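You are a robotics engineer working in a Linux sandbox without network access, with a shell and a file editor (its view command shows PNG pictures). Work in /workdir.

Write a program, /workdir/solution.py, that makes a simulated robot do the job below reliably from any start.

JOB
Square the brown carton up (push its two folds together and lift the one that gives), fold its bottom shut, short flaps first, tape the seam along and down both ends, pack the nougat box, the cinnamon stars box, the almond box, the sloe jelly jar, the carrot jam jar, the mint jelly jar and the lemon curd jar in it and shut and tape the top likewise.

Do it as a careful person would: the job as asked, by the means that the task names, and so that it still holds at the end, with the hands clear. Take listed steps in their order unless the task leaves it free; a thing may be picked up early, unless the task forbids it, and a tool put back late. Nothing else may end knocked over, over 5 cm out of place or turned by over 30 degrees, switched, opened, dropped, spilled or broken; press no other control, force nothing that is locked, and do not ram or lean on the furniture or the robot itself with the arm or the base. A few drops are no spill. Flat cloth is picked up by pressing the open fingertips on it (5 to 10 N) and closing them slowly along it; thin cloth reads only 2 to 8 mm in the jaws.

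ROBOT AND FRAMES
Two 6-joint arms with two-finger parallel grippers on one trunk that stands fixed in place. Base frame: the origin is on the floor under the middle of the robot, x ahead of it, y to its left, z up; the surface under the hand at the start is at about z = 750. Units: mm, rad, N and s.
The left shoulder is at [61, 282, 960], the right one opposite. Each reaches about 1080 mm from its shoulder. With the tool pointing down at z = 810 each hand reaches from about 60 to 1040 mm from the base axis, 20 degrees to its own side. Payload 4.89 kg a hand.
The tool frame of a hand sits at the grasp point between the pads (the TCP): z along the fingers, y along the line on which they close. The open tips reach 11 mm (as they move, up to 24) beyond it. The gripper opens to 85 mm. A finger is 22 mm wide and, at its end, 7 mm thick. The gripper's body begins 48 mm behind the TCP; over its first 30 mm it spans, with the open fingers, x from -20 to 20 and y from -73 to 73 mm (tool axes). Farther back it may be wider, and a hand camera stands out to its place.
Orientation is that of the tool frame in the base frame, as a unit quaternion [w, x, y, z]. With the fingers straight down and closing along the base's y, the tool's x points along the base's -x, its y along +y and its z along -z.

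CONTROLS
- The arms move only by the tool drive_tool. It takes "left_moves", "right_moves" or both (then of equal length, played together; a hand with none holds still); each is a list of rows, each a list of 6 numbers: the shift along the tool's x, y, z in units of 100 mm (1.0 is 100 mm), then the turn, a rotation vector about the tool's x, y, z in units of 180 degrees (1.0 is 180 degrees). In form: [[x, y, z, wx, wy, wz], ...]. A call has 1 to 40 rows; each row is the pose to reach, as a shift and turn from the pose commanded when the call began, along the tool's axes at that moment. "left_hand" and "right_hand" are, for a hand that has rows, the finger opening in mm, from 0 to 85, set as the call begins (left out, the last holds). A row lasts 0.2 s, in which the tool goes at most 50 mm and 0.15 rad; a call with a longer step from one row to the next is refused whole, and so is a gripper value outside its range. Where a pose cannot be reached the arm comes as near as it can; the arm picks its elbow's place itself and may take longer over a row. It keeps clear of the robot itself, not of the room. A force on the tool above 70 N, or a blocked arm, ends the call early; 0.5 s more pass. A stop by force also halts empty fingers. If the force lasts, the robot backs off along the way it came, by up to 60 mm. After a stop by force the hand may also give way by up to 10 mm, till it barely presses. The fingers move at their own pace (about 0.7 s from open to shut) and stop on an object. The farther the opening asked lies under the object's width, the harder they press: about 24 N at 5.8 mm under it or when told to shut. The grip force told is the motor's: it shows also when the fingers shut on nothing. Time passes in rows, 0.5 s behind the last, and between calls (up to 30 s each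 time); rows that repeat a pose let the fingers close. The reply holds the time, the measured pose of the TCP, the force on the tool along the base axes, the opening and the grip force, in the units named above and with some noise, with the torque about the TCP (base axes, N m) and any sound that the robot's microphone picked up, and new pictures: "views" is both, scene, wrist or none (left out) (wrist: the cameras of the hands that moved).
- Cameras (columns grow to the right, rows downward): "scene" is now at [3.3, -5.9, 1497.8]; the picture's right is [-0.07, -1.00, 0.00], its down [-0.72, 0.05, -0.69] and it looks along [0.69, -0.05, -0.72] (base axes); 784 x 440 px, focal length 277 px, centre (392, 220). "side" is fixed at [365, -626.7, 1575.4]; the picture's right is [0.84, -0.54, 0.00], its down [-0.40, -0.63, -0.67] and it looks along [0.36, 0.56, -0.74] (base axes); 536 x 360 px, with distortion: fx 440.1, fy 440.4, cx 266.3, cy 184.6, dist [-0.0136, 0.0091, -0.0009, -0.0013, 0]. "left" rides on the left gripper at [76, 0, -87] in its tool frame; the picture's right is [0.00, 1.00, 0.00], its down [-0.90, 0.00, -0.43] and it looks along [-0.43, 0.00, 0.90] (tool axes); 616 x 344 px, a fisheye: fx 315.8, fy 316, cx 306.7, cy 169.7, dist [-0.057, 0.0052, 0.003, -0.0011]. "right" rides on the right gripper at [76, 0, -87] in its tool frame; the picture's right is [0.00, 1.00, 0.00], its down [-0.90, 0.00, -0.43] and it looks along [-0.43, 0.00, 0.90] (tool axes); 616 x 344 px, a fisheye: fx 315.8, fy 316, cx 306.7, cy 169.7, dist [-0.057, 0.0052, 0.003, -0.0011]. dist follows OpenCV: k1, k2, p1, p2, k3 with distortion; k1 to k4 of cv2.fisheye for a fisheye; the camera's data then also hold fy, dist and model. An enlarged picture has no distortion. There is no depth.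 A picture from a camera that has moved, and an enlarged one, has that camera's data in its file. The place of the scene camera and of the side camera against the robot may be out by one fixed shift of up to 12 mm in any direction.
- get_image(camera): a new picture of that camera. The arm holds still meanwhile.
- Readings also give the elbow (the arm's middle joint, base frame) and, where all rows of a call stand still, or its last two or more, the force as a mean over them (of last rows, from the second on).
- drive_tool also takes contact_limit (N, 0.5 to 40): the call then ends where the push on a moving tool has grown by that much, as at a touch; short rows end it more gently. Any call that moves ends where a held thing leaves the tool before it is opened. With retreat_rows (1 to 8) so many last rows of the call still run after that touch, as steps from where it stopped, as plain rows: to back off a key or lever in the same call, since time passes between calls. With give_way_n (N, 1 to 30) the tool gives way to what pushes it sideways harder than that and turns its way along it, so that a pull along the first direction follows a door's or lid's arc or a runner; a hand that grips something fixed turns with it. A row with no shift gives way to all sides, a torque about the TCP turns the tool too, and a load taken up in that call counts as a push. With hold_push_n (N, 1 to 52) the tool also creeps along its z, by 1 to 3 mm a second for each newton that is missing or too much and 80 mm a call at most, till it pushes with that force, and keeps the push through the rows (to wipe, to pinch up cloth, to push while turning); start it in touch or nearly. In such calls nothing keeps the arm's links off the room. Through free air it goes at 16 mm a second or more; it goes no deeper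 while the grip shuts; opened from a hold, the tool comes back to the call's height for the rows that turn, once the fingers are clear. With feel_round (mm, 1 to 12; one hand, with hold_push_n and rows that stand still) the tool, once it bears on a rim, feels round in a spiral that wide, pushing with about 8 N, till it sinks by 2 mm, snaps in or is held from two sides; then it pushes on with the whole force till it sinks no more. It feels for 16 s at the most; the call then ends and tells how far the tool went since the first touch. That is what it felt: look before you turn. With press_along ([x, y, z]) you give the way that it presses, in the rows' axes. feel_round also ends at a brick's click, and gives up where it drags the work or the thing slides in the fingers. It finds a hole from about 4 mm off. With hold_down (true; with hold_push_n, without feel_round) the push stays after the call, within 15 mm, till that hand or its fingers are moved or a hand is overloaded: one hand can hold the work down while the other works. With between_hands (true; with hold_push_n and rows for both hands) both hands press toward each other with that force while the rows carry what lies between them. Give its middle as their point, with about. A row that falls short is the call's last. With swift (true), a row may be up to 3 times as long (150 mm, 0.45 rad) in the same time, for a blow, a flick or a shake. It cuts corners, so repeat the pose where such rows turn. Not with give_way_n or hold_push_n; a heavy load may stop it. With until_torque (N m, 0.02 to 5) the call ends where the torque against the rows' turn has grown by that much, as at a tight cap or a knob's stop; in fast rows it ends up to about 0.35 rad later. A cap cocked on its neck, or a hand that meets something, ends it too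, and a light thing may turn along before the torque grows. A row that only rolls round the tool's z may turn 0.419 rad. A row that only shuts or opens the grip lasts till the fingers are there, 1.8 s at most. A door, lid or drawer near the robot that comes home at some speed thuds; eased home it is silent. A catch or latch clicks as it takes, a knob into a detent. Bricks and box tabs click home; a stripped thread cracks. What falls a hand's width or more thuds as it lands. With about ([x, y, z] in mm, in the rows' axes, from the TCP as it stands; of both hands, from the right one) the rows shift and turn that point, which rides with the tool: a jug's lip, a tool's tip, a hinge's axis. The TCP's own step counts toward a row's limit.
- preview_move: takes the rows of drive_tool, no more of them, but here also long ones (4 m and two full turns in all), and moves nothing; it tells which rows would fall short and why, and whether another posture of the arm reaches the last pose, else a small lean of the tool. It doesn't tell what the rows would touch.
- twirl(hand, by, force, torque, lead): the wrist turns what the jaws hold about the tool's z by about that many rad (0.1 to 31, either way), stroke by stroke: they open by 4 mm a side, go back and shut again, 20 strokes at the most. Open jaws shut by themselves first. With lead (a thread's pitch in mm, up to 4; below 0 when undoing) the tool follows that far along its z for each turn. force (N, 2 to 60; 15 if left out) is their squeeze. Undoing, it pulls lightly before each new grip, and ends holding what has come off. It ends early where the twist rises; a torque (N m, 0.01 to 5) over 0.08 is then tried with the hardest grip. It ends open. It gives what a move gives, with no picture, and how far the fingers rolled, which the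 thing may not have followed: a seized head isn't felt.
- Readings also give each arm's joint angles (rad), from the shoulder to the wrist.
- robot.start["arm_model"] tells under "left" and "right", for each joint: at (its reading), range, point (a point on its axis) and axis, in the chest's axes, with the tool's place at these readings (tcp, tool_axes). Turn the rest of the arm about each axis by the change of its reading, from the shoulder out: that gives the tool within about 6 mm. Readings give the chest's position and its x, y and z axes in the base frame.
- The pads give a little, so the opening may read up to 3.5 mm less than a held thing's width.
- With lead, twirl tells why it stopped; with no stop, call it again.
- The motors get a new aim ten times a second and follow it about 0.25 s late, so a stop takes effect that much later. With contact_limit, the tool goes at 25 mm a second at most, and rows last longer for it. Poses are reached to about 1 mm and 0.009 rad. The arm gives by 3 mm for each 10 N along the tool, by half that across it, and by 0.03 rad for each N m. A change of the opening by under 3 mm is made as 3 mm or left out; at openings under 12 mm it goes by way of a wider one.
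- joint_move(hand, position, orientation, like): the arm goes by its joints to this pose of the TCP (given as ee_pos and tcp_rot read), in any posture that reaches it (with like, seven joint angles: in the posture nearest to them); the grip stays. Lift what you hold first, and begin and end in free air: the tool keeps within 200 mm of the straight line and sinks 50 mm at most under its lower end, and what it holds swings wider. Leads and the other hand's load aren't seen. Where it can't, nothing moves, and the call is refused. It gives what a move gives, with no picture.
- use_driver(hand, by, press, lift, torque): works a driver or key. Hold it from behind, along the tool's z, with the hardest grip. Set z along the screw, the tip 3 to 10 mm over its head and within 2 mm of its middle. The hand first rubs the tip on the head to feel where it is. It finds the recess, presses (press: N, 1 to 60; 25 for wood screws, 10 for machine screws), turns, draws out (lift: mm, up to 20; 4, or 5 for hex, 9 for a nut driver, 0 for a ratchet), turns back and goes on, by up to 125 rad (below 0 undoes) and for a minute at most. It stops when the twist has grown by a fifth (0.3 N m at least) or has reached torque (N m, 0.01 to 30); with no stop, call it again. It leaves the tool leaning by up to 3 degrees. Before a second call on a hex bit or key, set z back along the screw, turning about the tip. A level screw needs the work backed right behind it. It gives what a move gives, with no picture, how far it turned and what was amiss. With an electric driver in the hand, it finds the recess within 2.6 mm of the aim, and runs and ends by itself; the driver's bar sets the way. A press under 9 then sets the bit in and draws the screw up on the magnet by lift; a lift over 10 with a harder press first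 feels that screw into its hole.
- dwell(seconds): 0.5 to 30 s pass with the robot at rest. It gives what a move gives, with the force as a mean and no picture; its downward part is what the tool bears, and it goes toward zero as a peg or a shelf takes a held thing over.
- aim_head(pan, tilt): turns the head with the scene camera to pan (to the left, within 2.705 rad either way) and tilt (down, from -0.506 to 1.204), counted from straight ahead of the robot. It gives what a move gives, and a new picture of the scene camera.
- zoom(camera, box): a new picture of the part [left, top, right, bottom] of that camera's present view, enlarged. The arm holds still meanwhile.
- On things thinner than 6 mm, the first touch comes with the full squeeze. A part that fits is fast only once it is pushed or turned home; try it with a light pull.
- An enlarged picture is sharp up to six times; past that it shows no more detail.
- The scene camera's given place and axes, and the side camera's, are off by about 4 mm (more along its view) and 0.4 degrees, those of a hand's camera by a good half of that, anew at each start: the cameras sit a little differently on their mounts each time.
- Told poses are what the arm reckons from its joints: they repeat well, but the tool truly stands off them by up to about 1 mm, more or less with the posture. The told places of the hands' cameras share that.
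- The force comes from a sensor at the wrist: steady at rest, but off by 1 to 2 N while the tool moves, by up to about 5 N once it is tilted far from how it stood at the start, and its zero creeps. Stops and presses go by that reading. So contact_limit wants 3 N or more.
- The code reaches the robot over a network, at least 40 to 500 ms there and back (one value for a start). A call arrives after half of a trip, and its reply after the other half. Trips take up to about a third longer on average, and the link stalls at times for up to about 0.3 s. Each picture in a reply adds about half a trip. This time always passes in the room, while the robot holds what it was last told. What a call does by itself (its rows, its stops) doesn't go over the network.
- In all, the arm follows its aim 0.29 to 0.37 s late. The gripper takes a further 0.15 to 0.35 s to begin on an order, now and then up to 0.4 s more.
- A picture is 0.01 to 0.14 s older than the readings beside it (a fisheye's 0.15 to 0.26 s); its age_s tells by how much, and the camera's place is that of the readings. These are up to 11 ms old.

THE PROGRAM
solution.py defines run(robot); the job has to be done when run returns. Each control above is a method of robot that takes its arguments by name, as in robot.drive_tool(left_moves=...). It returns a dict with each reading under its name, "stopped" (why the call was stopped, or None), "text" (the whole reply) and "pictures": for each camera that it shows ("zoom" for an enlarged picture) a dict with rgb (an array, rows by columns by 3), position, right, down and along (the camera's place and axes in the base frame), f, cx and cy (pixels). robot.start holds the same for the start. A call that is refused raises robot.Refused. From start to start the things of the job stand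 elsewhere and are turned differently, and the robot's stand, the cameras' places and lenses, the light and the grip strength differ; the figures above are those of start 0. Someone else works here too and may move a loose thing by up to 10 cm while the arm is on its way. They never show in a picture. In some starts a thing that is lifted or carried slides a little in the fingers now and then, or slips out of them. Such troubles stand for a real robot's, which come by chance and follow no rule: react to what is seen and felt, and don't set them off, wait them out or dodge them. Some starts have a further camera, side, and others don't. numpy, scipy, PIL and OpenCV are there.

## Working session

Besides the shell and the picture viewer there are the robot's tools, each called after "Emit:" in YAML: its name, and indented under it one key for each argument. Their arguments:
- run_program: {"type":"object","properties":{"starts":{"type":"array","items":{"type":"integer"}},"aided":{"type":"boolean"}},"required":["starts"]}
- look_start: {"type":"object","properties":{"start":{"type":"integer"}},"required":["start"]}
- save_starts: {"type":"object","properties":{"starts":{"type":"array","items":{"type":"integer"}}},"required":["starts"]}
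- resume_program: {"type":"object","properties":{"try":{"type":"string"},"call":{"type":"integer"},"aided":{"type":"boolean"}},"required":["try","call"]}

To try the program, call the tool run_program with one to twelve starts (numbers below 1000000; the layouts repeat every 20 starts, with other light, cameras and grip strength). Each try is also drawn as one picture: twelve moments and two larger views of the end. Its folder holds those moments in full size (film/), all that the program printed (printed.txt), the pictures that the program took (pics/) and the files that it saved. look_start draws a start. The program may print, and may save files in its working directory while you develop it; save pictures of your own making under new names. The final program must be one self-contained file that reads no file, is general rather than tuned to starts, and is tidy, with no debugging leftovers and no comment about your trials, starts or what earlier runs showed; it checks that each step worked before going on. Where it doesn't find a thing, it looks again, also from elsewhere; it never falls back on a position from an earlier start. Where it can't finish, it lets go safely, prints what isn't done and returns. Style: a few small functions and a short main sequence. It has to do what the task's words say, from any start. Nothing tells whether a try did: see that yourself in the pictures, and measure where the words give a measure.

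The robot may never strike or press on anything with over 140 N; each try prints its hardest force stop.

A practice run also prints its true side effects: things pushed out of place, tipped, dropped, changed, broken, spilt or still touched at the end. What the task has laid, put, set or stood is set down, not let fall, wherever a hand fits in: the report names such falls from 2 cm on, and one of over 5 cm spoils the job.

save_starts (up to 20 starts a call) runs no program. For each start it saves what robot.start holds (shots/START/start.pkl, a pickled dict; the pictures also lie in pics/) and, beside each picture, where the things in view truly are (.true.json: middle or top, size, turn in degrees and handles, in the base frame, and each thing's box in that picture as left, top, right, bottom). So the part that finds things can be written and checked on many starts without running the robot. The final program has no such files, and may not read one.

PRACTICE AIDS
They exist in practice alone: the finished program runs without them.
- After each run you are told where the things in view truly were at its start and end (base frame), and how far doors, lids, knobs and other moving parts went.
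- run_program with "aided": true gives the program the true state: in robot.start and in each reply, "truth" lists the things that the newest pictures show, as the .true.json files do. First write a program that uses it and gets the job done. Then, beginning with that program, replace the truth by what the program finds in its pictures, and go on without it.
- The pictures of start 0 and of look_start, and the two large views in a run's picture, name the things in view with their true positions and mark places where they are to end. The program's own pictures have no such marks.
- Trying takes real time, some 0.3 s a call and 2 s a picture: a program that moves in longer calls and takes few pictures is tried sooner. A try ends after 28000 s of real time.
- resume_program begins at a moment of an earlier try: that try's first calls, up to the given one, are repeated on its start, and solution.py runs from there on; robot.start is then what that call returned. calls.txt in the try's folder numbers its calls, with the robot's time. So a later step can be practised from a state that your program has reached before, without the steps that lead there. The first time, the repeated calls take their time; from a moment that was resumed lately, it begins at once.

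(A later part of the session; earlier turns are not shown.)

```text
truly, at the start (base frame, mm): brown carton middle [605.0, 87.0, 764.0], turned -90.0 degrees; nougat box middle [575.0, -384.0, 792.0], turned 121.0 degrees; brown carton inside top [563.0, 87.0, 838.0], turned -90.0 degrees; cinnamon stars box middle [703.0, -401.0, 792.0], turned -118.0 degrees; almond box middle [769.0, -380.0, 792.0], turned -90.0 degrees; sloe jelly jar middle [752.0, 327.0, 794.0], turned -151.0 degrees; carrot jam jar middle [567.0, 358.0, 794.0], turned 178.0 degrees; mint jelly jar middle [667.0, 311.0, 794.0], turned -127.0 degrees; lemon curd jar middle [763.0, 242.0, 794.0], turned -109.0 degrees; red tape gun middle [608.0, -254.0, 791.0], turned 3.0 degrees; brown carton back wall middle [605.0, -58.0, 773.0], turned to 178.0 degrees (shut 90.0, open 0.0); brown carton back top flap middle [690.0, -58.0, 773.0], turned to 0.0 degrees (shut 90.0, open 0.0); brown carton back bottom flap middle [520.0, -58.0, 773.0], turned to 0.0 degrees (shut 90.0, open 0.0); brown carton left bottom flap middle [524.0, 120.0, 770.0], turned to 0.0 degrees (shut 90.0, open 0.0); parcel work board middle [615.0, -30.0, 756.0], turned -90.0 degrees; brown carton left wall middle [605.0, 120.0, 770.0], turned to 2.0 degrees (shut 90.0, open 0.0)
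truly, at the end (base frame, mm): brown carton middle [552.0, -76.0, 812.0], turned 178.0 degrees; nougat box middle [555.0, 44.0, 795.0], turned 178.0 degrees; brown carton inside top [555.0, -2.0, 770.0], turned 178.0 degrees; cinnamon stars box middle [552.0, -47.0, 795.0], turned 178.0 degrees; almond box middle [554.0, -1.0, 795.0], turned 178.0 degrees; sloe jelly jar middle [620.0, 27.0, 801.0], turned -147.0 degrees; carrot jam jar middle [489.0, 31.0, 801.0], turned 170.0 degrees; mint jelly jar middle [488.0, -28.0, 801.0], turned -124.0 degrees; lemon curd jar middle [619.0, -32.0, 801.0], turned -117.0 degrees; red tape gun middle [610.0, -253.0, 791.0], turned 3.0 degrees; brown carton front top flap middle [554.0, -40.0, 860.0], turned to 90.3 degrees (shut 90.0, open 0.0); brown carton back top flap middle [556.0, 35.0, 860.0], turned to 90.3 degrees (shut 90.0, open 0.0); brown carton right top flap middle [485.0, 0.0, 856.0], turned to 90.0 degrees (shut 90.0, open 0.0); brown carton left top flap middle [625.0, -5.0, 856.0], turned to 90.0 degrees (shut 90.0, open 0.0); brown carton back wall middle [558.0, 72.0, 812.0], turned to 90.1 degrees (shut 90.0, open 0.0)
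truly, parts that move: brown carton back wall turns from 90 (shut) to 0 (open) degrees: 178 at the start, 85.1 to 178 on the way, 90.1 at the end; brown carton back top flap turns from 90 (shut) to 0 (open) degrees: 0 at the start, -35.3 to 90.7 on the way, 90.3 at the end; brown carton back bottom flap turns from 90 (shut) to 0 (open) degrees: 0 at the start, -1.5 to 90.6 on the way, 90 at the end; brown carton left bottom flap turns from 90 (shut) to 0 (open) degrees: 0 at the start, -1.7 to 98.7 on the way, 89.7 at the end; brown carton left wall turns from 90 (shut) to 0 (open) degrees: 2 at the start, 2 to 94.9 on the way, 89.9 at the end; brown carton right bottom flap turns from 90 (shut) to 0 (open) degrees: -0 at the start, -0 to 100.2 on the way, 89.9 at the end; brown carton right top flap turns from 90 (shut) to 0 (open) degrees: -0 at the start, -0 to 96.5 on the way, 90 at the end; brown carton right wall turns from 90 (shut) to 0 (open) degrees: 2 at the start, 2 to 92.5 on the way, 89.9 at the end
The carton is packed and taped.

start 406: the program ran to its end; ended at 508 s after 234 calls; force stops 0; side effects: none; picture: runs/050_start406/film.png
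truly, at the start (base frame, mm): nougat box middle [641.0, -360.0, 792.0], turned 74.0 degrees; brown carton inside top [613.0, 137.0, 838.0], turned -90.0 degrees; cinnamon stars box middle [753.0, -330.0, 792.0], turned -90.0 degrees; almond box middle [819.0, -330.0, 792.0], turned -90.0 degrees; sloe jelly jar middle [739.0, 357.0, 794.0], turned -80.0 degrees; carrot jam jar middle [618.0, 372.0, 794.0], turned 31.0 degrees; mint jelly jar middle [829.0, 328.0, 794.0], turned -174.0 degrees; lemon curd jar middle [566.0, 293.0, 794.0], turned 86.0 degrees; brown carton left bottom flap middle [574.0, 170.0, 770.0], turned to 0.0 degrees (shut 90.0, open 0.0); red tape gun middle [658.0, -204.0, 791.0], turned 3.0 degrees; brown carton back bottom flap middle [570.0, -8.0, 773.0], turned to 0.0 degrees (shut 90.0, open 0.0); brown carton front bottom flap middle [570.0, 137.0, 764.0], turned to -0.0 degrees (shut 90.0, open 0.0); brown carton left wall middle [655.0, 170.0, 770.0], turned to 2.0 degrees (shut 90.0, open 0.0); brown carton back wall middle [655.0, -8.0, 773.0], turned to 178.0 degrees (shut 90.0, open 0.0); parcel work board middle [665.0, 20.0, 756.0], turned -90.0 degrees; brown carton back top flap middle [740.0, -8.0, 773.0], turned to 0.0 degrees (shut 90.0, open 0.0)
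truly, at the end (base frame, mm): brown carton middle [605.0, -34.0, 812.0], turned 178.0 degrees; nougat box middle [611.0, 89.0, 795.0], turned -2.0 degrees; brown carton inside top [608.0, 40.0, 770.0], turned 178.0 degrees; cinnamon stars box middle [606.0, -4.0, 795.0], turned 178.0 degrees; almond box middle [607.0, 43.0, 795.0], turned 178.0 degrees; sloe jelly jar middle [676.0, 68.0, 801.0], turned -75.0 degrees; carrot jam jar middle [543.0, 15.0, 801.0], turned 36.0 degrees; mint jelly jar middle [673.0, 9.0, 801.0], turned 178.0 degrees; lemon curd jar middle [544.0, 72.0, 801.0], turned 78.0 degrees; red tape gun middle [661.0, -206.0, 791.0], turned 2.0 degrees; brown carton back top flap middle [609.0, 78.0, 860.0], turned to 90.3 degrees (shut 90.0, open 0.0); brown carton back wall middle [610.0, 114.0, 812.0], turned to 90.1 degrees (shut 90.0, open 0.0); brown carton right top flap middle [538.0, 43.0, 856.0], turned to 90.0 degrees (shut 90.0, open 0.0); brown carton front top flap middle [607.0, 3.0, 860.0], turned to 90.3 degrees (shut 90.0, open 0.0); brown carton left top flap middle [678.0, 38.0, 856.0], turned to 90.0 degrees (shut 90.0, open 0.0); brown carton right wall middle [501.0, 44.0, 812.0], turned to 89.9 degrees (shut 90.0, open 0.0)
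truly, parts that move: brown carton left bottom flap turns from 90 (shut) to 0 (open) degrees: 0 at the start, -1.9 to 97.7 on the way, 89.7 at the end; brown carton back bottom flap turns from 90 (shut) to 0 (open) degrees: 0 at the start, -1.4 to 90.5 on the way, 90.1 at the end; brown carton front bottom flap turns from 90 (shut) to 0 (open) degrees: -0 at the start, -1.5 to 90.3 on the way, 90 at the end; brown carton left wall turns from 90 (shut) to 0 (open) degrees: 2 at the start, 2 to 95.3 on the way, 89.9 at the end; brown carton back wall turns from 90 (shut) to 0 (open) degrees: 178 at the start, 84.7 to 178 on the way, 90.1 at the end; brown carton back top flap turns from 90 (shut) to 0 (open) degrees: 0 at the start, -34.7 to 90.8 on the way, 90.3 at the end; brown carton right bottom flap turns from 90 (shut) to 0 (open) degrees: -0 at the start, -0 to 98.2 on the way, 89.9 at the end; brown carton right wall turns from 90 (shut) to 0 (open) degrees: 2 at the start, 2 to 92.5 on the way, 89.9 at the end
The carton is packed and taped.

start 407: the program ran to its end; ended at 507 s after 233 calls; force stops 0; side effects: none; picture: runs/050_start407/film.png
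truly, at the start (base frame, mm): brown carton middle [605.0, 87.0, 764.0], turned -90.0 degrees; nougat box middle [633.0, -419.0, 792.0], turned -172.0 degrees; brown carton inside top [563.0, 87.0, 838.0], turned -90.0 degrees; cinnamon stars box middle [723.0, -419.0, 792.0], turned -15.0 degrees; almond box middle [547.0, -393.0, 792.0], turned 32.0 degrees; sloe jelly jar middle [774.0, 324.0, 794.0], turned -116.0 degrees; carrot jam jar middle [548.0, 265.0, 794.0], turned -54.0 degrees; mint jelly jar middle [607.0, 356.0, 794.0], turned -147.0 degrees; lemon curd jar middle [691.0, 256.0, 794.0], turned -62.0 degrees; red tape gun middle [608.0, -254.0, 791.0], turned 3.0 degrees; brown carton back wall middle [605.0, -58.0, 773.0], turned to 178.0 degrees (shut 90.0, open 0.0); brown carton back bottom flap middle [520.0, -58.0, 773.0], turned to 0.0 degrees (shut 90.0, open 0.0); brown carton right top flap middle [686.0, -90.0, 766.0], turned to -0.0 degrees (shut 90.0, open 0.0); brown carton back top flap middle [690.0, -58.0, 773.0], turned to 0.0 degrees (shut 90.0, open 0.0); brown carton left wall middle [605.0, 120.0, 770.0], turned to 2.0 degrees (shut 90.0, open 0.0); brown carton left top flap middle [686.0, 120.0, 770.0], turned to 0.0 degrees (shut 90.0, open 0.0)
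truly, at the end (base frame, mm): brown carton middle [555.0, -77.0, 812.0], turned 178.0 degrees; nougat box middle [556.0, 42.0, 795.0], turned 178.0 degrees; brown carton inside top [557.0, -3.0, 770.0], turned 178.0 degrees; cinnamon stars box middle [554.0, -49.0, 795.0], turned -2.0 degrees; almond box middle [555.0, -1.0, 795.0], turned -2.0 degrees; sloe jelly jar middle [619.0, -35.0, 801.0], turned -127.0 degrees; carrot jam jar middle [491.0, 28.0, 801.0], turned -62.0 degrees; mint jelly jar middle [489.0, -30.0, 801.0], turned -142.0 degrees; lemon curd jar middle [622.0, 22.0, 801.0], turned -58.0 degrees; red tape gun middle [613.0, -256.0, 791.0], turned 2.0 degrees; brown carton front top flap middle [556.0, -40.0, 860.0], turned to 90.3 degrees (shut 90.0, open 0.0); brown carton back top flap middle [558.0, 35.0, 860.0], turned to 90.3 degrees (shut 90.0, open 0.0); brown carton right top flap middle [487.0, 0.0, 856.0], turned to 90.0 degrees (shut 90.0, open 0.0); brown carton left top flap middle [627.0, -5.0, 856.0], turned to 90.0 degrees (shut 90.0, open 0.0); brown carton back wall middle [560.0, 72.0, 812.0], turned to 90.1 degrees (shut 90.0, open 0.0)
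truly, parts that move: brown carton back wall turns from 90 (shut) to 0 (open) degrees: 178 at the start, 85.1 to 178 on the way, 90.1 at the end; brown carton back bottom flap turns from 90 (shut) to 0 (open) degrees: 0 at the start, -1.5 to 90.6 on the way, 90.1 at the end; brown carton right top flap turns from 90 (shut) to 0 (open) degrees: -0 at the start, -0 to 97.8 on the way, 90 at the end; brown carton back top flap turns from 90 (shut) to 0 (open) degrees: 0 at the start, -35.2 to 90.8 on the way, 90.3 at the end; brown carton left wall turns from 90 (shut) to 0 (open) degrees: 2 at the start, 2 to 94.9 on the way, 89.9 at the end; brown carton left top flap turns from 90 (shut) to 0 (open) degrees: 0 at the start, 0 to 97.8 on the way, 90 at the end; brown carton left bottom flap turns from 90 (shut) to 0 (open) degrees: 0 at the start, -1.8 to 98.2 on the way, 89.7 at the end; brown carton right bottom flap turns from 90 (shut) to 0 (open) degrees: -0 at the start, -0 to 99 on the way, 89.9 at the end
The carton is packed and taped.

start 409: the program ran to its end; ended at 513 s after 240 calls; force stops 0; side effects: none; picture: runs/050_start409/film.png
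truly, at the start (base frame, mm): brown carton middle [605.0, 87.0, 764.0], turned -90.0 degrees; nougat box middle [675.0, -392.0, 792.0], turned -73.0 degrees; brown carton inside top [563.0, 87.0, 838.0], turned -90.0 degrees; cinnamon stars box middle [548.0, -418.0, 792.0], turned -140.0 degrees; almond box middle [749.0, -389.0, 792.0], turned 70.0 degrees; sloe jelly jar middle [686.0, 359.0, 794.0], turned -117.0 degrees; carrot jam jar middle [699.0, 256.0, 794.0], turned 58.0 degrees; mint jelly jar middle [546.0, 325.0, 794.0], turned -146.0 degrees; lemon curd jar middle [785.0, 277.0, 794.0], turned -148.0 degrees; red tape gun middle [608.0, -254.0, 791.0], turned 3.0 degrees; brown carton right wall middle [605.0, -90.0, 766.0], turned to 2.0 degrees (shut 90.0, open 0.0); brown carton back wall middle [605.0, -58.0, 773.0], turned to 178.0 degrees (shut 90.0, open 0.0); brown carton right bottom flap middle [524.0, -90.0, 766.0], turned to -0.0 degrees (shut 90.0, open 0.0); brown carton left wall middle [605.0, 120.0, 770.0], turned to 2.0 degrees (shut 90.0, open 0.0); brown carton back bottom flap middle [520.0, -58.0, 773.0], turned to 0.0 degrees (shut 90.0, open 0.0); brown carton left bottom flap middle [524.0, 120.0, 770.0], turned to 0.0 degrees (shut 90.0, open 0.0)
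truly, at the end (base frame, mm): brown carton middle [553.0, -77.0, 812.0], turned 177.0 degrees; nougat box middle [556.0, 45.0, 795.0], turned -3.0 degrees; brown carton inside top [556.0, -3.0, 770.0], turned 177.0 degrees; cinnamon stars box middle [552.0, -48.0, 795.0], turned 178.0 degrees; almond box middle [554.0, -3.0, 795.0], turned -3.0 degrees; sloe jelly jar middle [487.0, -29.0, 801.0], turned -113.0 degrees; carrot jam jar middle [623.0, 26.0, 801.0], turned 75.0 degrees; mint jelly jar middle [490.0, 31.0, 801.0], turned -154.0 degrees; lemon curd jar middle [619.0, -34.0, 801.0], turned -156.0 degrees; red tape gun middle [610.0, -253.0, 791.0], turned 3.0 degrees; brown carton front top flap middle [555.0, -40.0, 860.0], turned to 90.3 degrees (shut 90.0, open 0.0); brown carton back top flap middle [558.0, 35.0, 860.0], turned to 90.3 degrees (shut 90.0, open 0.0); brown carton right top flap middle [486.0, 1.0, 856.0], turned to 90.0 degrees (shut 90.0, open 0.0); brown carton left top flap middle [626.0, -6.0, 856.0], turned to 90.0 degrees (shut 90.0, open 0.0); brown carton back wall middle [560.0, 72.0, 812.0], turned to 90.1 degrees (shut 90.0, open 0.0)
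truly, parts that move: brown carton right wall turns from 90 (shut) to 0 (open) degrees: 2 at the start, 2 to 94.9 on the way, 89.9 at the end; brown carton back wall turns from 90 (shut) to 0 (open) degrees: 178 at the start, 85.1 to 178 on the way, 90.1 at the end; brown carton right bottom flap turns from 90 (shut) to 0 (open) degrees: -0 at the start, -0 to 99.9 on the way, 89.7 at the end; brown carton left wall turns from 90 (shut) to 0 (open) degrees: 2 at the start, 2 to 94.9 on the way, 89.9 at the end; brown carton back bottom flap turns from 90 (shut) to 0 (open) degrees: 0 at the start, -1.5 to 90.6 on the way, 90 at the end; brown carton left bottom flap turns from 90 (shut) to 0 (open) degrees: 0 at the start, -2 to 98.7 on the way, 89.7 at the end; brown carton back top flap turns from 90 (shut) to 0 (open) degrees: 0 at the start, -35.4 to 90.8 on the way, 90.3 at the end; brown carton right top flap turns from 90 (shut) to 0 (open) degrees: -0 at the start, -0 to 97.2 on the way, 90 at the end
The carton is packed and taped.

start 412: the program ran to its end; ended at 543 s after 265 calls; force stops 0; side effects: none; picture: runs/050_start412/film.png
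truly, at the start (base frame, mm): brown carton middle [605.0, 87.0, 764.0], turned -90.0 degrees; nougat box middle [667.0, -418.0, 792.0], turned -101.0 degrees; brown carton inside top [563.0, 87.0, 838.0], turned -90.0 degrees; cinnamon stars box middle [578.0, -415.0, 792.0], turned 64.0 degrees; almond box middle [769.0, -380.0, 792.0], turned -90.0 degrees; sloe jelly jar middle [665.0, 346.0, 794.0], turned 12.0 degrees; carrot jam jar middle [672.0, 239.0, 794.0], turned -57.0 degrees; mint jelly jar middle [482.0, 247.0, 794.0], turned 152.0 degrees; lemon curd jar middle [562.0, 309.0, 794.0], turned 63.0 degrees; red tape gun middle [608.0, -254.0, 791.0], turned 3.0 degrees; brown carton left wall middle [605.0, 120.0, 770.0], turned to 2.0 degrees (shut 90.0, open 0.0); brown carton left bottom flap middle [524.0, 120.0, 770.0], turned to 0.0 degrees (shut 90.0, open 0.0); brown carton left top flap middle [686.0, 120.0, 770.0], turned to 0.0 degrees (shut 90.0, open 0.0); brown carton front bottom flap middle [520.0, 87.0, 764.0], turned to -0.0 degrees (shut 90.0, open 0.0); brown carton back top flap middle [690.0, -58.0, 773.0], turned to 0.0 degrees (shut 90.0, open 0.0); brown carton front top flap middle [690.0, 87.0, 764.0], turned to -0.0 degrees (shut 90.0, open 0.0)
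truly, at the end (base frame, mm): brown carton middle [557.0, -79.0, 812.0], turned 179.0 degrees; nougat box middle [558.0, 39.0, 795.0], turned 179.0 degrees; brown carton inside top [559.0, -5.0, 770.0], turned 179.0 degrees; cinnamon stars box middle [558.0, -52.0, 795.0], turned -1.0 degrees; almond box middle [558.0, -8.0, 795.0], turned 179.0 degrees; sloe jelly jar middle [627.0, 24.0, 801.0], turned 19.0 degrees; carrot jam jar middle [625.0, -35.0, 801.0], turned -63.0 degrees; mint jelly jar middle [494.0, 26.0, 801.0], turned 143.0 degrees; lemon curd jar middle [493.0, -33.0, 801.0], turned 68.0 degrees; red tape gun middle [609.0, -253.0, 791.0], turned 3.0 degrees; brown carton front top flap middle [558.0, -42.0, 860.0], turned to 90.3 degrees (shut 90.0, open 0.0); brown carton right top flap middle [489.0, -3.0, 856.0], turned to 90.0 degrees (shut 90.0, open 0.0); brown carton back top flap middle [560.0, 33.0, 860.0], turned to 90.3 degrees (shut 90.0, open 0.0); brown carton left top flap middle [629.0, -6.0, 856.0], turned to 90.0 degrees (shut 90.0, open 0.0); brown carton back wall middle [561.0, 70.0, 812.0], turned to 90.0 degrees (shut 90.0, open 0.0)
truly, parts that move: brown carton left wall turns from 90 (shut) to 0 (open) degrees: 2 at the start, 2 to 95.5 on the way, 90 at the end; brown carton left bottom flap turns from 90 (shut) to 0 (open) degrees: 0 at the start, -1.7 to 99 on the way, 89.7 at the end; brown carton left top flap turns from 90 (shut) to 0 (open) degrees: 0 at the start, 0 to 97.8 on the way, 90 at the end; brown carton front bottom flap turns from 90 (shut) to 0 (open) degrees: -0 at the start, -0.5 to 90.3 on the way, 90 at the end; brown carton back top flap turns from 90 (shut) to 0 (open) degrees: 0 at the start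, -35.4 to 90.8 on the way, 90.3 at the end; brown carton front top flap turns from 90 (shut) to 0 (open) degrees: -0 at the start, -36.1 to 90.3 on the way, 90.3 at the end; brown carton right bottom flap turns from 90 (shut) to 0 (open) degrees: -0 at the start, -0 to 99.4 on the way, 89.9 at the end; brown carton back bottom flap turns from 90 (shut) to 0 (open) degrees: 0 at the start, -1 to 90.6 on the way, 90.1 at the end
Trouble: stopped in row 7 (left hand): the held thing left the tool; the commanded pose is now the measured one
The carton is packed and taped.

start 414: the program ran to its end; ended at 579 s after 280 calls; force stops 0; side effects: none; picture: runs/050_start414/film.png
truly, at the start (base frame, mm): nougat box middle [612.0, -365.0, 792.0], turned 34.0 degrees; brown carton inside top [607.0, 102.0, 838.0], turned -90.0 degrees; cinnamon stars box middle [745.0, -366.0, 792.0], turned -90.0 degrees; almond box middle [811.0, -367.0, 792.0], turned -90.0 degrees; sloe jelly jar middle [827.0, 370.0, 794.0], turned 162.0 degrees; carrot jam jar middle [615.0, 295.0, 794.0], turned -74.0 degrees; mint jelly jar middle [539.0, 282.0, 794.0], turned 78.0 degrees; lemon curd jar middle [718.0, 270.0, 794.0], turned -20.0 degrees; brown carton back bottom flap middle [563.0, -43.0, 773.0], turned to 0.0 degrees (shut 90.0, open 0.0); red tape gun middle [651.0, -240.0, 791.0], turned 3.0 degrees; brown carton back wall middle [648.0, -43.0, 773.0], turned to 178.0 degrees (shut 90.0, open 0.0); parcel work board middle [659.0, -16.0, 756.0], turned -90.0 degrees; brown carton back top flap middle [733.0, -44.0, 773.0], turned to 0.0 degrees (shut 90.0, open 0.0); brown carton left bottom flap middle [568.0, 135.0, 770.0], turned to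 0.0 degrees (shut 90.0, open 0.0); brown carton front bottom flap middle [564.0, 102.0, 764.0], turned to -0.0 degrees (shut 90.0, open 0.0); brown carton left wall middle [649.0, 134.0, 770.0], turned to 2.0 degrees (shut 90.0, open 0.0)
truly, at the end (base frame, mm): brown carton middle [602.0, -69.0, 812.0], turned 178.0 degrees; nougat box middle [607.0, 55.0, 795.0], turned -2.0 degrees; brown carton inside top [604.0, 5.0, 770.0], turned 178.0 degrees; cinnamon stars box middle [603.0, -38.0, 795.0], turned 178.0 degrees; almond box middle [605.0, 9.0, 795.0], turned 178.0 degrees; sloe jelly jar middle [668.0, -26.0, 801.0], turned 152.0 degrees; carrot jam jar middle [537.0, -21.0, 801.0], turned -51.0 degrees; mint jelly jar middle [539.0, 38.0, 801.0], turned 69.0 degrees; lemon curd jar middle [670.0, 31.0, 801.0], turned -16.0 degrees; red tape gun middle [654.0, -236.0, 791.0], turned 2.0 degrees; brown carton front top flap middle [603.0, -32.0, 860.0], turned to 90.3 degrees (shut 90.0, open 0.0); brown carton back top flap middle [605.0, 43.0, 860.0], turned to 90.3 degrees (shut 90.0, open 0.0); brown carton right top flap middle [534.0, 8.0, 856.0], turned to 90.0 degrees (shut 90.0, open 0.0); brown carton back wall middle [607.0, 80.0, 812.0], turned to 90.2 degrees (shut 90.0, open 0.0); brown carton left top flap middle [674.0, 3.0, 856.0], turned to 90.0 degrees (shut 90.0, open 0.0)
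truly, parts that move: brown carton back bottom flap turns from 90 (shut) to 0 (open) degrees: 0 at the start, -0.7 to 90.5 on the way, 90 at the end; brown carton back wall turns from 90 (shut) to 0 (open) degrees: 178 at the start, 84.9 to 178 on the way, 90.2 at the end; brown carton back top flap turns from 90 (shut) to 0 (open) degrees: 0 at the start, -36.3 to 90.8 on the way, 90.3 at the end; brown carton left bottom flap turns from 90 (shut) to 0 (open) degrees: 0 at the start, -1.5 to 97.8 on the way, 89.7 at the end; brown carton front bottom flap turns from 90 (shut) to 0 (open) degrees: -0 at the start, -1 to 90.3 on the way, 90 at the end; brown carton left wall turns from 90 (shut) to 0 (open) degrees: 2 at the start, 2 to 95.1 on the way, 89.8 at the end; brown carton right bottom flap turns from 90 (shut) to 0 (open) degrees: -0 at the start, -0 to 97.6 on the way, 89.9 at the end; brown carton right top flap turns from 90 (shut) to 0 (open) degrees: -0 at the start, -0 to 96.5 on the way, 90 at the end
Trouble: the tape does not lie along the seam and down both ends
Trouble: stopped in row 22 (right hand): the held thing left the tool; the commanded pose is now the measured one
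The carton is packed and taped.

start 415: the program ran to its end; ended at 508 s after 234 calls; force stops 0; side effects: none; picture: runs/050_start415/film.png
truly, at the start (base frame, mm): nougat box middle [558.0, -320.0, 792.0], turned 20.0 degrees; brown carton inside top [513.0, 137.0, 838.0], turned -90.0 degrees; cinnamon stars box middle [653.0, -330.0, 792.0], turned -90.0 degrees; almond box middle [719.0, -330.0, 792.0], turned -90.0 degrees; sloe jelly jar middle [621.0, 357.0, 794.0], turned -14.0 degrees; carrot jam jar middle [715.0, 48.0, 794.0], turned -178.0 degrees; mint jelly jar middle [455.0, 299.0, 794.0], turned 110.0 degrees; lemon curd jar middle [720.0, 301.0, 794.0], turned 36.0 degrees; red tape gun middle [558.0, -204.0, 791.0], turned 3.0 degrees; brown carton left wall middle [555.0, 170.0, 770.0], turned to 2.0 degrees (shut 90.0, open 0.0); brown carton left bottom flap middle [474.0, 170.0, 770.0], turned to 0.0 degrees (shut 90.0, open 0.0); brown carton left top flap middle [636.0, 170.0, 770.0], turned to 0.0 degrees (shut 90.0, open 0.0); brown carton right bottom flap middle [474.0, -40.0, 766.0], turned to -0.0 degrees (shut 90.0, open 0.0); brown carton front bottom flap middle [470.0, 137.0, 764.0], turned to -0.0 degrees (shut 90.0, open 0.0); brown carton back wall middle [555.0, -8.0, 773.0], turned to 178.0 degrees (shut 90.0, open 0.0); brown carton back bottom flap middle [470.0, -7.0, 773.0], turned to 0.0 degrees (shut 90.0, open 0.0)
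truly, at the end (base frame, mm): brown carton middle [529.0, -31.0, 812.0], turned 178.0 degrees; nougat box middle [535.0, 88.0, 795.0], turned -3.0 degrees; brown carton inside top [532.0, 43.0, 770.0], turned 178.0 degrees; cinnamon stars box middle [532.0, 0.0, 795.0], turned 178.0 degrees; almond box middle [533.0, 44.0, 795.0], turned -3.0 degrees; sloe jelly jar middle [465.0, 19.0, 801.0], turned -11.0 degrees; carrot jam jar middle [599.0, 72.0, 801.0], turned 111.0 degrees; mint jelly jar middle [469.0, 78.0, 801.0], turned 101.0 degrees; lemon curd jar middle [597.0, 14.0, 801.0], turned 28.0 degrees; red tape gun middle [559.0, -203.0, 791.0], turned 3.0 degrees; brown carton back top flap middle [534.0, 81.0, 860.0], turned to 90.3 degrees (shut 90.0, open 0.0); brown carton back wall middle [535.0, 118.0, 812.0], turned to 90.1 degrees (shut 90.0, open 0.0); brown carton right top flap middle [462.0, 46.0, 856.0], turned to 90.0 degrees (shut 90.0, open 0.0); brown carton front top flap middle [531.0, 6.0, 860.0], turned to 90.3 degrees (shut 90.0, open 0.0); brown carton left top flap middle [602.0, 41.0, 856.0], turned to 90.0 degrees (shut 90.0, open 0.0)
truly, parts that move: brown carton left wall turns from 90 (shut) to 0 (open) degrees: 2 at the start, 2 to 95 on the way, 89.9 at the end; brown carton left bottom flap turns from 90 (shut) to 0 (open) degrees: 0 at the start, -2.5 to 98.3 on the way, 89.7 at the end; brown carton left top flap turns from 90 (shut) to 0 (open) degrees: 0 at the start, 0 to 97.6 on the way, 90 at the end; brown carton right bottom flap turns from 90 (shut) to 0 (open) degrees: -0 at the start, -0 to 98.7 on the way, 89.9 at the end; brown carton front bottom flap turns from 90 (shut) to 0 (open) degrees: -0 at the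 start, -1.5 to 90.3 on the way, 90 at the end; brown carton back wall turns from 90 (shut) to 0 (open) degrees: 178 at the start, 85 to 178 on the way, 90.1 at the end; brown carton back bottom flap turns from 90 (shut) to 0 (open) degrees: 0 at the start, -1.2 to 90.6 on the way, 90 at the end; brown carton front top flap turns from 90 (shut) to 0 (open) degrees: -0 at the start, -35.4 to 90.3 on the way, 90.3 at the end
The carton is packed and taped.

start 416: the program ran to its end; ended at 567 s after 232 calls; force stops 0; side effects: none; picture: runs/050_start416/film.png
truly, at the start (base frame, mm): brown carton middle [555.0, 237.0, 764.0], turned -90.0 degrees; nougat box middle [493.0, -231.0, 792.0], turned -68.0 degrees; brown carton inside top [513.0, 237.0, 838.0], turned -90.0 degrees; cinnamon stars box middle [607.0, -253.0, 792.0], turned -159.0 degrees; almond box middle [719.0, -230.0, 792.0], turned -90.0 degrees; sloe jelly jar middle [704.0, 394.0, 794.0], turned 90.0 degrees; carrot jam jar middle [560.0, 486.0, 794.0], turned 89.0 degrees; mint jelly jar middle [446.0, 437.0, 794.0], turned -151.0 degrees; lemon curd jar middle [728.0, 495.0, 794.0], turned 41.0 degrees; red tape gun middle [559.0, -104.0, 791.0], turned 3.0 degrees; brown carton left bottom flap middle [474.0, 270.0, 770.0], turned to 0.0 degrees (shut 90.0, open 0.0); brown carton left wall middle [555.0, 270.0, 770.0], turned to 2.0 degrees (shut 90.0, open 0.0); brown carton front bottom flap middle [470.0, 237.0, 764.0], turned to -0.0 degrees (shut 90.0, open 0.0); brown carton left top flap middle [636.0, 270.0, 770.0], turned to 0.0 degrees (shut 90.0, open 0.0); brown carton right bottom flap middle [474.0, 60.0, 766.0], turned to -0.0 degrees (shut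 90.0, open 0.0); brown carton back wall middle [555.0, 92.0, 773.0], turned to 178.0 degrees (shut 90.0, open 0.0)
truly, at the end (base frame, mm): brown carton middle [527.0, 69.0, 812.0], turned 176.0 degrees; nougat box middle [534.0, 191.0, 795.0], turned -4.0 degrees; brown carton inside top [533.0, 143.0, 770.0], turned 176.0 degrees; cinnamon stars box middle [528.0, 98.0, 795.0], turned 176.0 degrees; almond box middle [531.0, 143.0, 795.0], turned 176.0 degrees; sloe jelly jar middle [598.0, 169.0, 801.0], turned 92.0 degrees; carrot jam jar middle [462.0, 120.0, 801.0], turned 90.0 degrees; mint jelly jar middle [467.0, 178.0, 801.0], turned -162.0 degrees; lemon curd jar middle [593.0, 110.0, 801.0], turned 31.0 degrees; brown carton back top flap middle [535.0, 180.0, 860.0], turned to 90.3 degrees (shut 90.0, open 0.0); brown carton back wall middle [538.0, 217.0, 812.0], turned to 90.1 degrees (shut 90.0, open 0.0); brown carton right top flap middle [463.0, 148.0, 856.0], turned to 90.0 degrees (shut 90.0, open 0.0); brown carton left top flap middle [602.0, 138.0, 856.0], turned to 90.0 degrees (shut 90.0, open 0.0); brown carton front top flap middle [530.0, 105.0, 860.0], turned to 90.3 degrees (shut 90.0, open 0.0); brown carton right wall middle [426.0, 150.0, 812.0], turned to 89.9 degrees (shut 90.0, open 0.0); brown carton left wall middle [639.0, 135.0, 812.0], turned to 89.9 degrees (shut 90.0, open 0.0)
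truly, parts that move: brown carton left bottom flap turns from 90 (shut) to 0 (open) degrees: 0 at the start, -0.8 to 97.9 on the way, 89.7 at the end; brown carton left wall turns from 90 (shut) to 0 (open) degrees: 2 at the start, 2 to 95.2 on the way, 89.9 at the end; brown carton front bottom flap turns from 90 (shut) to 0 (open) degrees: -0 at the start, -0.3 to 90.3 on the way, 90 at the end; brown carton left top flap turns from 90 (shut) to 0 (open) degrees: 0 at the start, 0 to 97.2 on the way, 90 at the end; brown carton right bottom flap turns from 90 (shut) to 0 (open) degrees: -0 at the start, -0 to 98.5 on the way, 89.7 at the end; brown carton back wall turns from 90 (shut) to 0 (open) degrees: 178 at the start, 84.8 to 178 on the way, 90.1 at the end; brown carton front top flap turns from 90 (shut) to 0 (open) degrees: -0 at the start, -34.5 to 90.3 on the way, 90.3 at the end; brown carton back top flap turns from 90 (shut) to 0 (open) degrees: 0 at the start, -34.9 to 90.8 on the way, 90.3 at the end
The carton is packed and taped.

start 418: the program ran to its end; ended at 481 s after 229 calls; force stops 0; side effects: none; picture: runs/050_start418/film.png
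truly, at the start (base frame, mm): brown carton middle [551.0, 150.0, 764.0], turned -90.0 degrees; nougat box middle [580.0, -318.0, 792.0], turned -90.0 degrees; brown carton inside top [509.0, 150.0, 838.0], turned -90.0 degrees; cinnamon stars box middle [646.0, -318.0, 792.0], turned -90.0 degrees; almond box middle [715.0, -335.0, 792.0], turned 83.0 degrees; sloe jelly jar middle [694.0, 357.0, 794.0], turned 6.0 degrees; carrot jam jar middle [474.0, 334.0, 794.0], turned -88.0 degrees; mint jelly jar middle [578.0, 390.0, 794.0], turned 141.0 degrees; lemon curd jar middle [614.0, 300.0, 794.0], turned -10.0 degrees; red tape gun middle [552.0, -191.0, 791.0], turned 3.0 degrees; brown carton left top flap middle [632.0, 182.0, 770.0], turned to 0.0 degrees (shut 90.0, open 0.0); brown carton left wall middle [551.0, 183.0, 770.0], turned to 2.0 degrees (shut 90.0, open 0.0); brown carton front top flap middle [636.0, 150.0, 764.0], turned to -0.0 degrees (shut 90.0, open 0.0); brown carton left bottom flap middle [470.0, 183.0, 770.0], turned to 0.0 degrees (shut 90.0, open 0.0); brown carton front bottom flap middle [466.0, 151.0, 764.0], turned to -0.0 degrees (shut 90.0, open 0.0); brown carton right wall middle [550.0, -28.0, 766.0], turned to 2.0 degrees (shut 90.0, open 0.0)
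truly, at the end (base frame, mm): brown carton middle [528.0, -19.0, 812.0], turned 177.0 degrees; nougat box middle [535.0, 104.0, 795.0], turned 177.0 degrees; brown carton inside top [533.0, 55.0, 770.0], turned 177.0 degrees; cinnamon stars box middle [529.0, 10.0, 795.0], turned 177.0 degrees; almond box middle [531.0, 57.0, 795.0], turned -3.0 degrees; sloe jelly jar middle [594.0, 23.0, 801.0], turned -3.0 degrees; carrot jam jar middle [467.0, 90.0, 801.0], turned -98.0 degrees; mint jelly jar middle [463.0, 30.0, 801.0], turned 171.0 degrees; lemon curd jar middle [598.0, 82.0, 801.0], turned -8.0 degrees; red tape gun middle [563.0, -190.0, 791.0], turned 3.0 degrees; brown carton back top flap middle [535.0, 93.0, 860.0], turned to 90.3 degrees (shut 90.0, open 0.0); brown carton back wall middle [537.0, 129.0, 812.0], turned to 90.1 degrees (shut 90.0, open 0.0); brown carton right top flap middle [463.0, 59.0, 856.0], turned to 90.0 degrees (shut 90.0, open 0.0); brown carton left top flap middle [602.0, 51.0, 856.0], turned to 90.0 degrees (shut 90.0, open 0.0); brown carton front top flap middle [530.0, 18.0, 860.0], turned to 90.3 degrees (shut 90.0, open 0.0)
truly, parts that move: brown carton left top flap turns from 90 (shut) to 0 (open) degrees: 0 at the start, 0 to 96.5 on the way, 90 at the end; brown carton left wall turns from 90 (shut) to 0 (open) degrees: 2 at the start, 2 to 95.3 on the way, 89.9 at the end; brown carton front top flap turns from 90 (shut) to 0 (open) degrees: -0 at the start, -34.7 to 90.3 on the way, 90.3 at the end; brown carton left bottom flap turns from 90 (shut) to 0 (open) degrees: 0 at the start, -1.7 to 98.2 on the way, 89.7 at the end; brown carton front bottom flap turns from 90 (shut) to 0 (open) degrees: -0 at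 the start, -1.5 to 90.3 on the way, 90 at the end; brown carton right wall turns from 90 (shut) to 0 (open) degrees: 2 at the start, 2 to 92.5 on the way, 89.9 at the end; brown carton back wall turns from 90 (shut) to 0 (open) degrees: 178 at the start, 84.7 to 178 on the way, 90.1 at the end; brown carton back top flap turns from 90 (shut) to 0 (open) degrees: 0 at the start, -35.1 to 90.8 on the way, 90.3 at the end
The carton is packed and taped.
```

```bash
cd /workdir && cat t_final.py && python3 t_final.py 050 && python3 -c "
from PIL import Image; print(Image.open('v/m.png').size)"
```

```text
"sheets of the tape checks of a round: python3 t_final.py 046"
import sys,glob,json,cv2,numpy as np,os
def pics(r): return sorted(f for f in glob.glob(r+'/pics/*.png') if not os.path.basename(f).startswith('000'))
def checks(r):
    P=pics(r); k=[os.path.basename(p)[4:-4] for p in P]; out=[]
    for i in range(2,len(P)):
        if k[i]=='left' and k[i-1]==k[i-2]=='zoom':
            j=json.load(open(P[i][:-3]+'json'))
            if j['right'][0]>0.35 and j['right'][1]<-0.75 and j['along'][2]<-0.89 and 1025<j['position'][2]<1125: out.append((P[i-1],P[i]))
    return out
def tile(f,crop,size,label=''):
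    im=cv2.imread(f); h,w=im.shape[:2]; im=cv2.resize(im[int(crop[1]*h):int(crop[3]*h),int(crop[0]*w):int(crop[2]*w)],size,interpolation=cv2.INTER_AREA)
    cv2.putText(im,label,(3,14),0,0.5,(0,0,0),3); cv2.putText(im,label,(3,14),0,0.5,(255,255,255),1); return im
if __name__=='__main__':
    R=sorted(glob.glob(f'runs/{sys.argv[1]}_start*')); rows=[]
    for r in R:
        C=checks(r); print(r,[os.path.basename(c[1])[:3] for c in C])
        if not C: continue
        row=[]
        for t,(z,l) in zip(('bottom','top'),(C[0],C[-1])):
            row+=[tile(z,(.3,.2,.7,.95),(200,210),r[-3:]+' '+t),tile(l,(.2,0,.8,.75),(200,210))]
        rows.append(np.hstack(row))
    while len(rows)%2: rows.append(rows[0]*0)
    cv2.imwrite('v/m.png',np.vstack([np.hstack(rows[i:i+2]) for i in range(0,len(rows),2)]))
runs/050_start400 ['103', '268']
runs/050_start402 ['118', '281']
runs/050_start403 ['118', '292']
runs/050_start404 ['106', '269']
runs/050_start406 ['107', '272']
runs/050_start407 ['110', '272']
runs/050_start409 ['107', '278']
runs/050_start412 ['118', '305']
runs/050_start414 ['145', '308']
runs/050_start415 ['103', '271']
runs/050_start416 ['107', '272']
runs/050_start418 ['103', '265']
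(1600, 1260)
```

View /workdir/v/m.png

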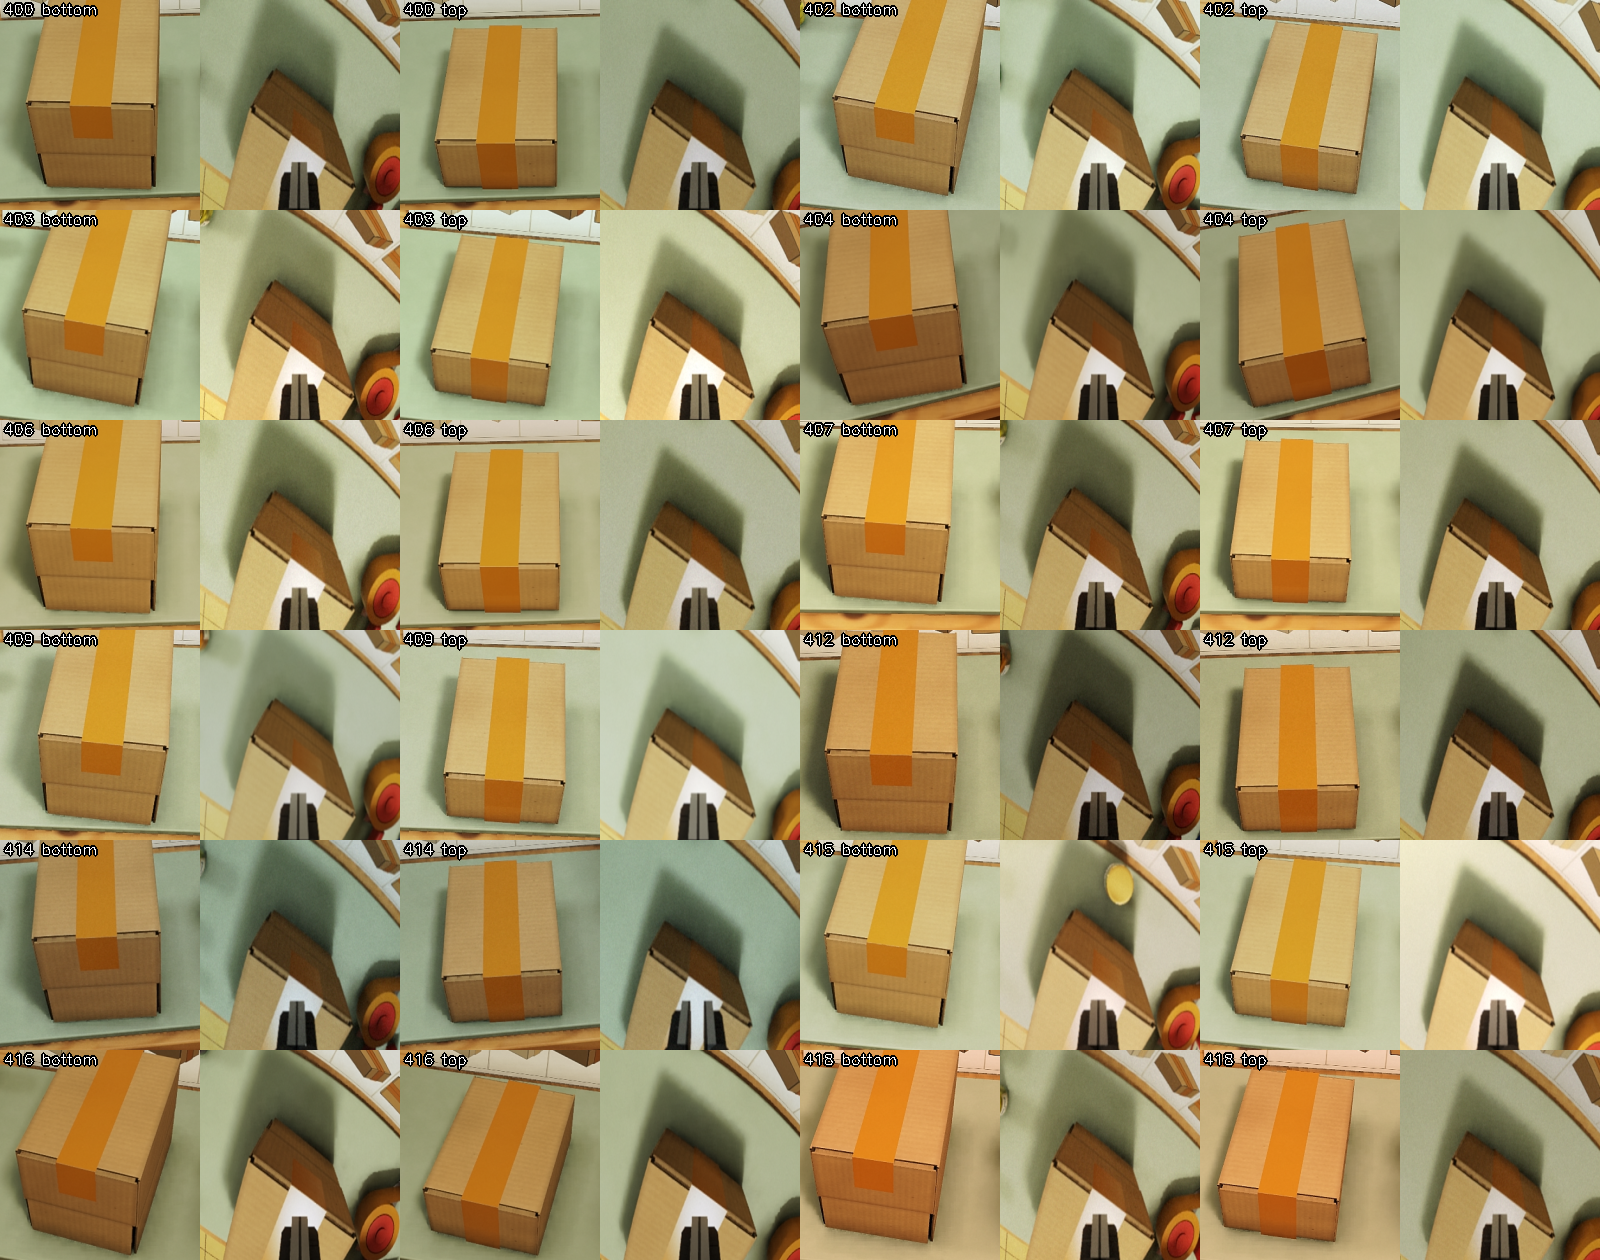

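```bash
cd /workdir && ls runs/050_start414 | head; for s in 403 412 414; do echo == $s; grep -n -i "left the tool\|thud\|clink\|crack" runs/050_start$s/calls.txt | cut -c1-330; done; head -c 900 runs/050_start414/calls.txt; ls runs/050_start414/pics | tr '\n' ' '
```

```text
calls.txt
film
film.png
pics
printed.txt
solution.py
== 403
== 412
== 414
1 2.6 s drive_tool
2 2.6 s zoom
3 3.1 s zoom
4 6.8 s drive_tool
5 7.9 s dwell
6 8.0 s get_image
7 9.3 s dwell
8 9.4 s get_image
9 14.7 s drive_tool
10 15.8 s dwell
11 15.8 s get_image
12 17.0 s dwell
13 17.1 s get_image
14 22.2 s drive_tool
15 22.3 s zoom
16 22.6 s zoom
17 23.1 s zoom
18 27.1 s drive_tool
19 27.2 s zoom
20 33.7 s drive_tool
21 36.6 s drive_tool
22 38.9 s drive_tool
23 40.2 s drive_tool
24 40.3 s zoom
25 41.1 s zoom
26 46.4 s drive_tool
27 48.7 s drive_tool
28 50.6 s drive_tool
29 59.4 s drive_tool
30 60.4 s drive_tool
31 62.3 s drive_tool
32 68.0 s drive_tool
33 70.0 s drive_tool
34 71.5 s drive_tool
35 71.6 s zoom
36 72.4 s zoom
37 79.4 s drive_tool
38 82.9 s drive_tool
39 83.0 s zoom
40 87.9 s drive_tool
41 89.0 s drive_tool
42 91.4 s drive_tool
43 95.9 s drive_tool
44 97.4 s drive_tool
45 97.5 s zoom
46 98.3 s zoom
47 99.0 s zoom
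48 102.5 s drive_tool
49 103.7 s dwell000_left.json 000_left.png 000_right.json 000_right.png 000_scene.json 000_scene.png 000_side.json 000_side.png 002_zoom.json 002_zoom.png 003_zoom.json 003_zoom.png 007_left.json 007_left.png 009_right.json 009_right.png 013_left.json 013_left.png 015_right.json 015_right.png 018_zoom.json 018_zoom.png 019_zoom.json 019_zoom.png 020_zoom.json 020_zoom.png 022_zoom.json 022_zoom.png 029_zoom.json 029_zoom.png 030_zoom.json 030_zoom.png 043_zoom.json 043_zoom.png 044_zoom.json 044_zoom.png 048_zoom.json 048_zoom.png 056_zoom.json 056_zoom.png 057_zoom.json 057_zoom.png 058_zoom.json 058_zoom.png 062_right.json 062_right.png 070_right.json 070_right.png 071_zoom.json 071_zoom.png 097_zoom.json 097_zoom.png 098_zoom.json 098_zoom.png 104_zoom.json 104_zoom.png 105_zoom.json 105_zoom.png 108_right.json 108_right.png 115_right.json 115_right.png 116_zoom.json 116_zoom.png 141_zoom.json 141_zoom.png 142_zoom.json 142_zoom.png 145_left.json 145_left.png 148_zoom.json 148_zoom.png 163_zoom.json 163_zoom.png 164_zoom.json 164_zoom.png 167_zoom.json 167_zoom.png 171_right.json 171_right.png 174_zoom.json 174_zoom.png 183_right.json 183_right.png 186_zoom.json 186_zoom.png 195_right.json 195_right.png 199_zoom.json 199_zoom.png 209_left.json 209_left.png 212_zoom.json 212_zoom.png 221_left.json 221_left.png 224_zoom.json 224_zoom.png 233_left.json 233_left.png 236_zoom.json 236_zoom.png 245_left.json 245_left.png 248_zoom.json 248_zoom.png 256_zoom.json 256_zoom.png 259_zoom.json 259_zoom.png 266_zoom.json 266_zoom.png 267_zoom.json 267_zoom.png 268_zoom.json 268_zoom.png 271_right.json 271_right.png 277_right.json 277_right.png 278_zoom.json 278_zoom.png 304_zoom.json 304_zoom.png 305_zoom.json 305_zoom.png 308_left.json 308_left.png 313_right.json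 313_right.png 
```

```bash
cd /workdir && sed -n 255,280p runs/050_start414/calls.txt | tr '\n' ';'; python3 - <<'E'
import cv2,numpy as np,glob
def t(f,l):
    im=cv2.resize(cv2.imread(f),(520,292)); cv2.putText(im,l,(4,18),0,0.6,(0,0,0),3); cv2.putText(im,l,(4,18),0,0.6,(255,255,255),1); return im
r='runs/050_start414/pics/'
L=[('098_zoom','414 first bottom pass'),('142_zoom','414 second bottom pass'),('271_right','414 gun before top'),('305_zoom','414 after top'),('308_left','414 far end'),('313_right','414 gun after slip')]
T=[t(r+f+'.png',l) for f,l in L]
cv2.imwrite('v/m2.png',np.vstack([np.hstack(T[:3]),np.hstack(T[3:])]))
E
for s in 403 412; do echo; ls runs/050_start$s/pics | grep png | tr '\n' ' ' | sed 's/.png//g'; done
```

```text
255 524.5 s drive_tool;256 527.2 s drive_tool;257 528.3 s drive_tool;258 530.6 s drive_tool;259 535.8 s drive_tool;260 537.5 s drive_tool;261 538.6 s drive_tool;262 539.7 s drive_tool;263 543.2 s drive_tool;264 543.3 s zoom;265 543.8 s zoom;266 547.5 s drive_tool;267 548.6 s dwell;268 548.7 s get_image;269 552.3 s drive_tool;270 555.0 s drive_tool;271 556.1 s dwell;272 556.2 s get_image;273 558.4 s drive_tool;274 561.3 s drive_tool;275 563.2 s drive_tool;276 567.5 s drive_tool;277 572.8 s drive_tool;278 574.7 s drive_tool;279 576.3 s drive_tool;280 579.1 s drive_tool;
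000_left 000_right 000_scene 000_side 002_zoom 003_zoom 004_zoom 005_zoom 009_left 012_right 015_left 018_right 022_left 024_right 028_left 030_right 033_zoom 034_zoom 035_zoom 036_zoom 038_zoom 046_zoom 047_zoom 060_zoom 061_zoom 065_zoom 072_zoom 073_zoom 074_zoom 078_right 086_right 087_zoom 114_zoom 115_zoom 118_left 121_zoom 136_zoom 137_zoom 141_zoom 144_right 147_zoom 157_right 160_zoom 169_right 172_zoom 183_left 186_zoom 195_left 198_zoom 207_left 211_zoom 219_left 223_zoom 231_left 235_zoom 242_zoom 246_zoom 252_zoom 253_zoom 254_zoom 258_right 264_right 265_zoom 288_zoom 289_zoom 292_left 
000_left 000_right 000_scene 000_side 002_zoom 003_zoom 004_zoom 005_zoom 009_left 012_right 016_left 018_right 022_left 024_right 028_left 030_right 033_zoom 034_zoom 035_zoom 038_zoom 045_zoom 046_zoom 059_zoom 060_zoom 064_zoom 071_zoom 072_zoom 073_zoom 077_right 085_right 086_zoom 113_zoom 114_zoom 118_left 120_zoom 135_zoom 136_zoom 140_zoom 143_right 145_zoom 150_right 153_zoom 163_right 166_zoom 175_right 178_zoom 189_left 192_zoom 201_left 204_zoom 213_left 216_zoom 225_left 227_zoom 231_left 234_zoom 243_left 246_zoom 254_zoom 257_zoom 263_zoom 264_zoom 265_zoom 268_right 275_right 276_zoom 300_zoom 301_zoom 305_left 
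```

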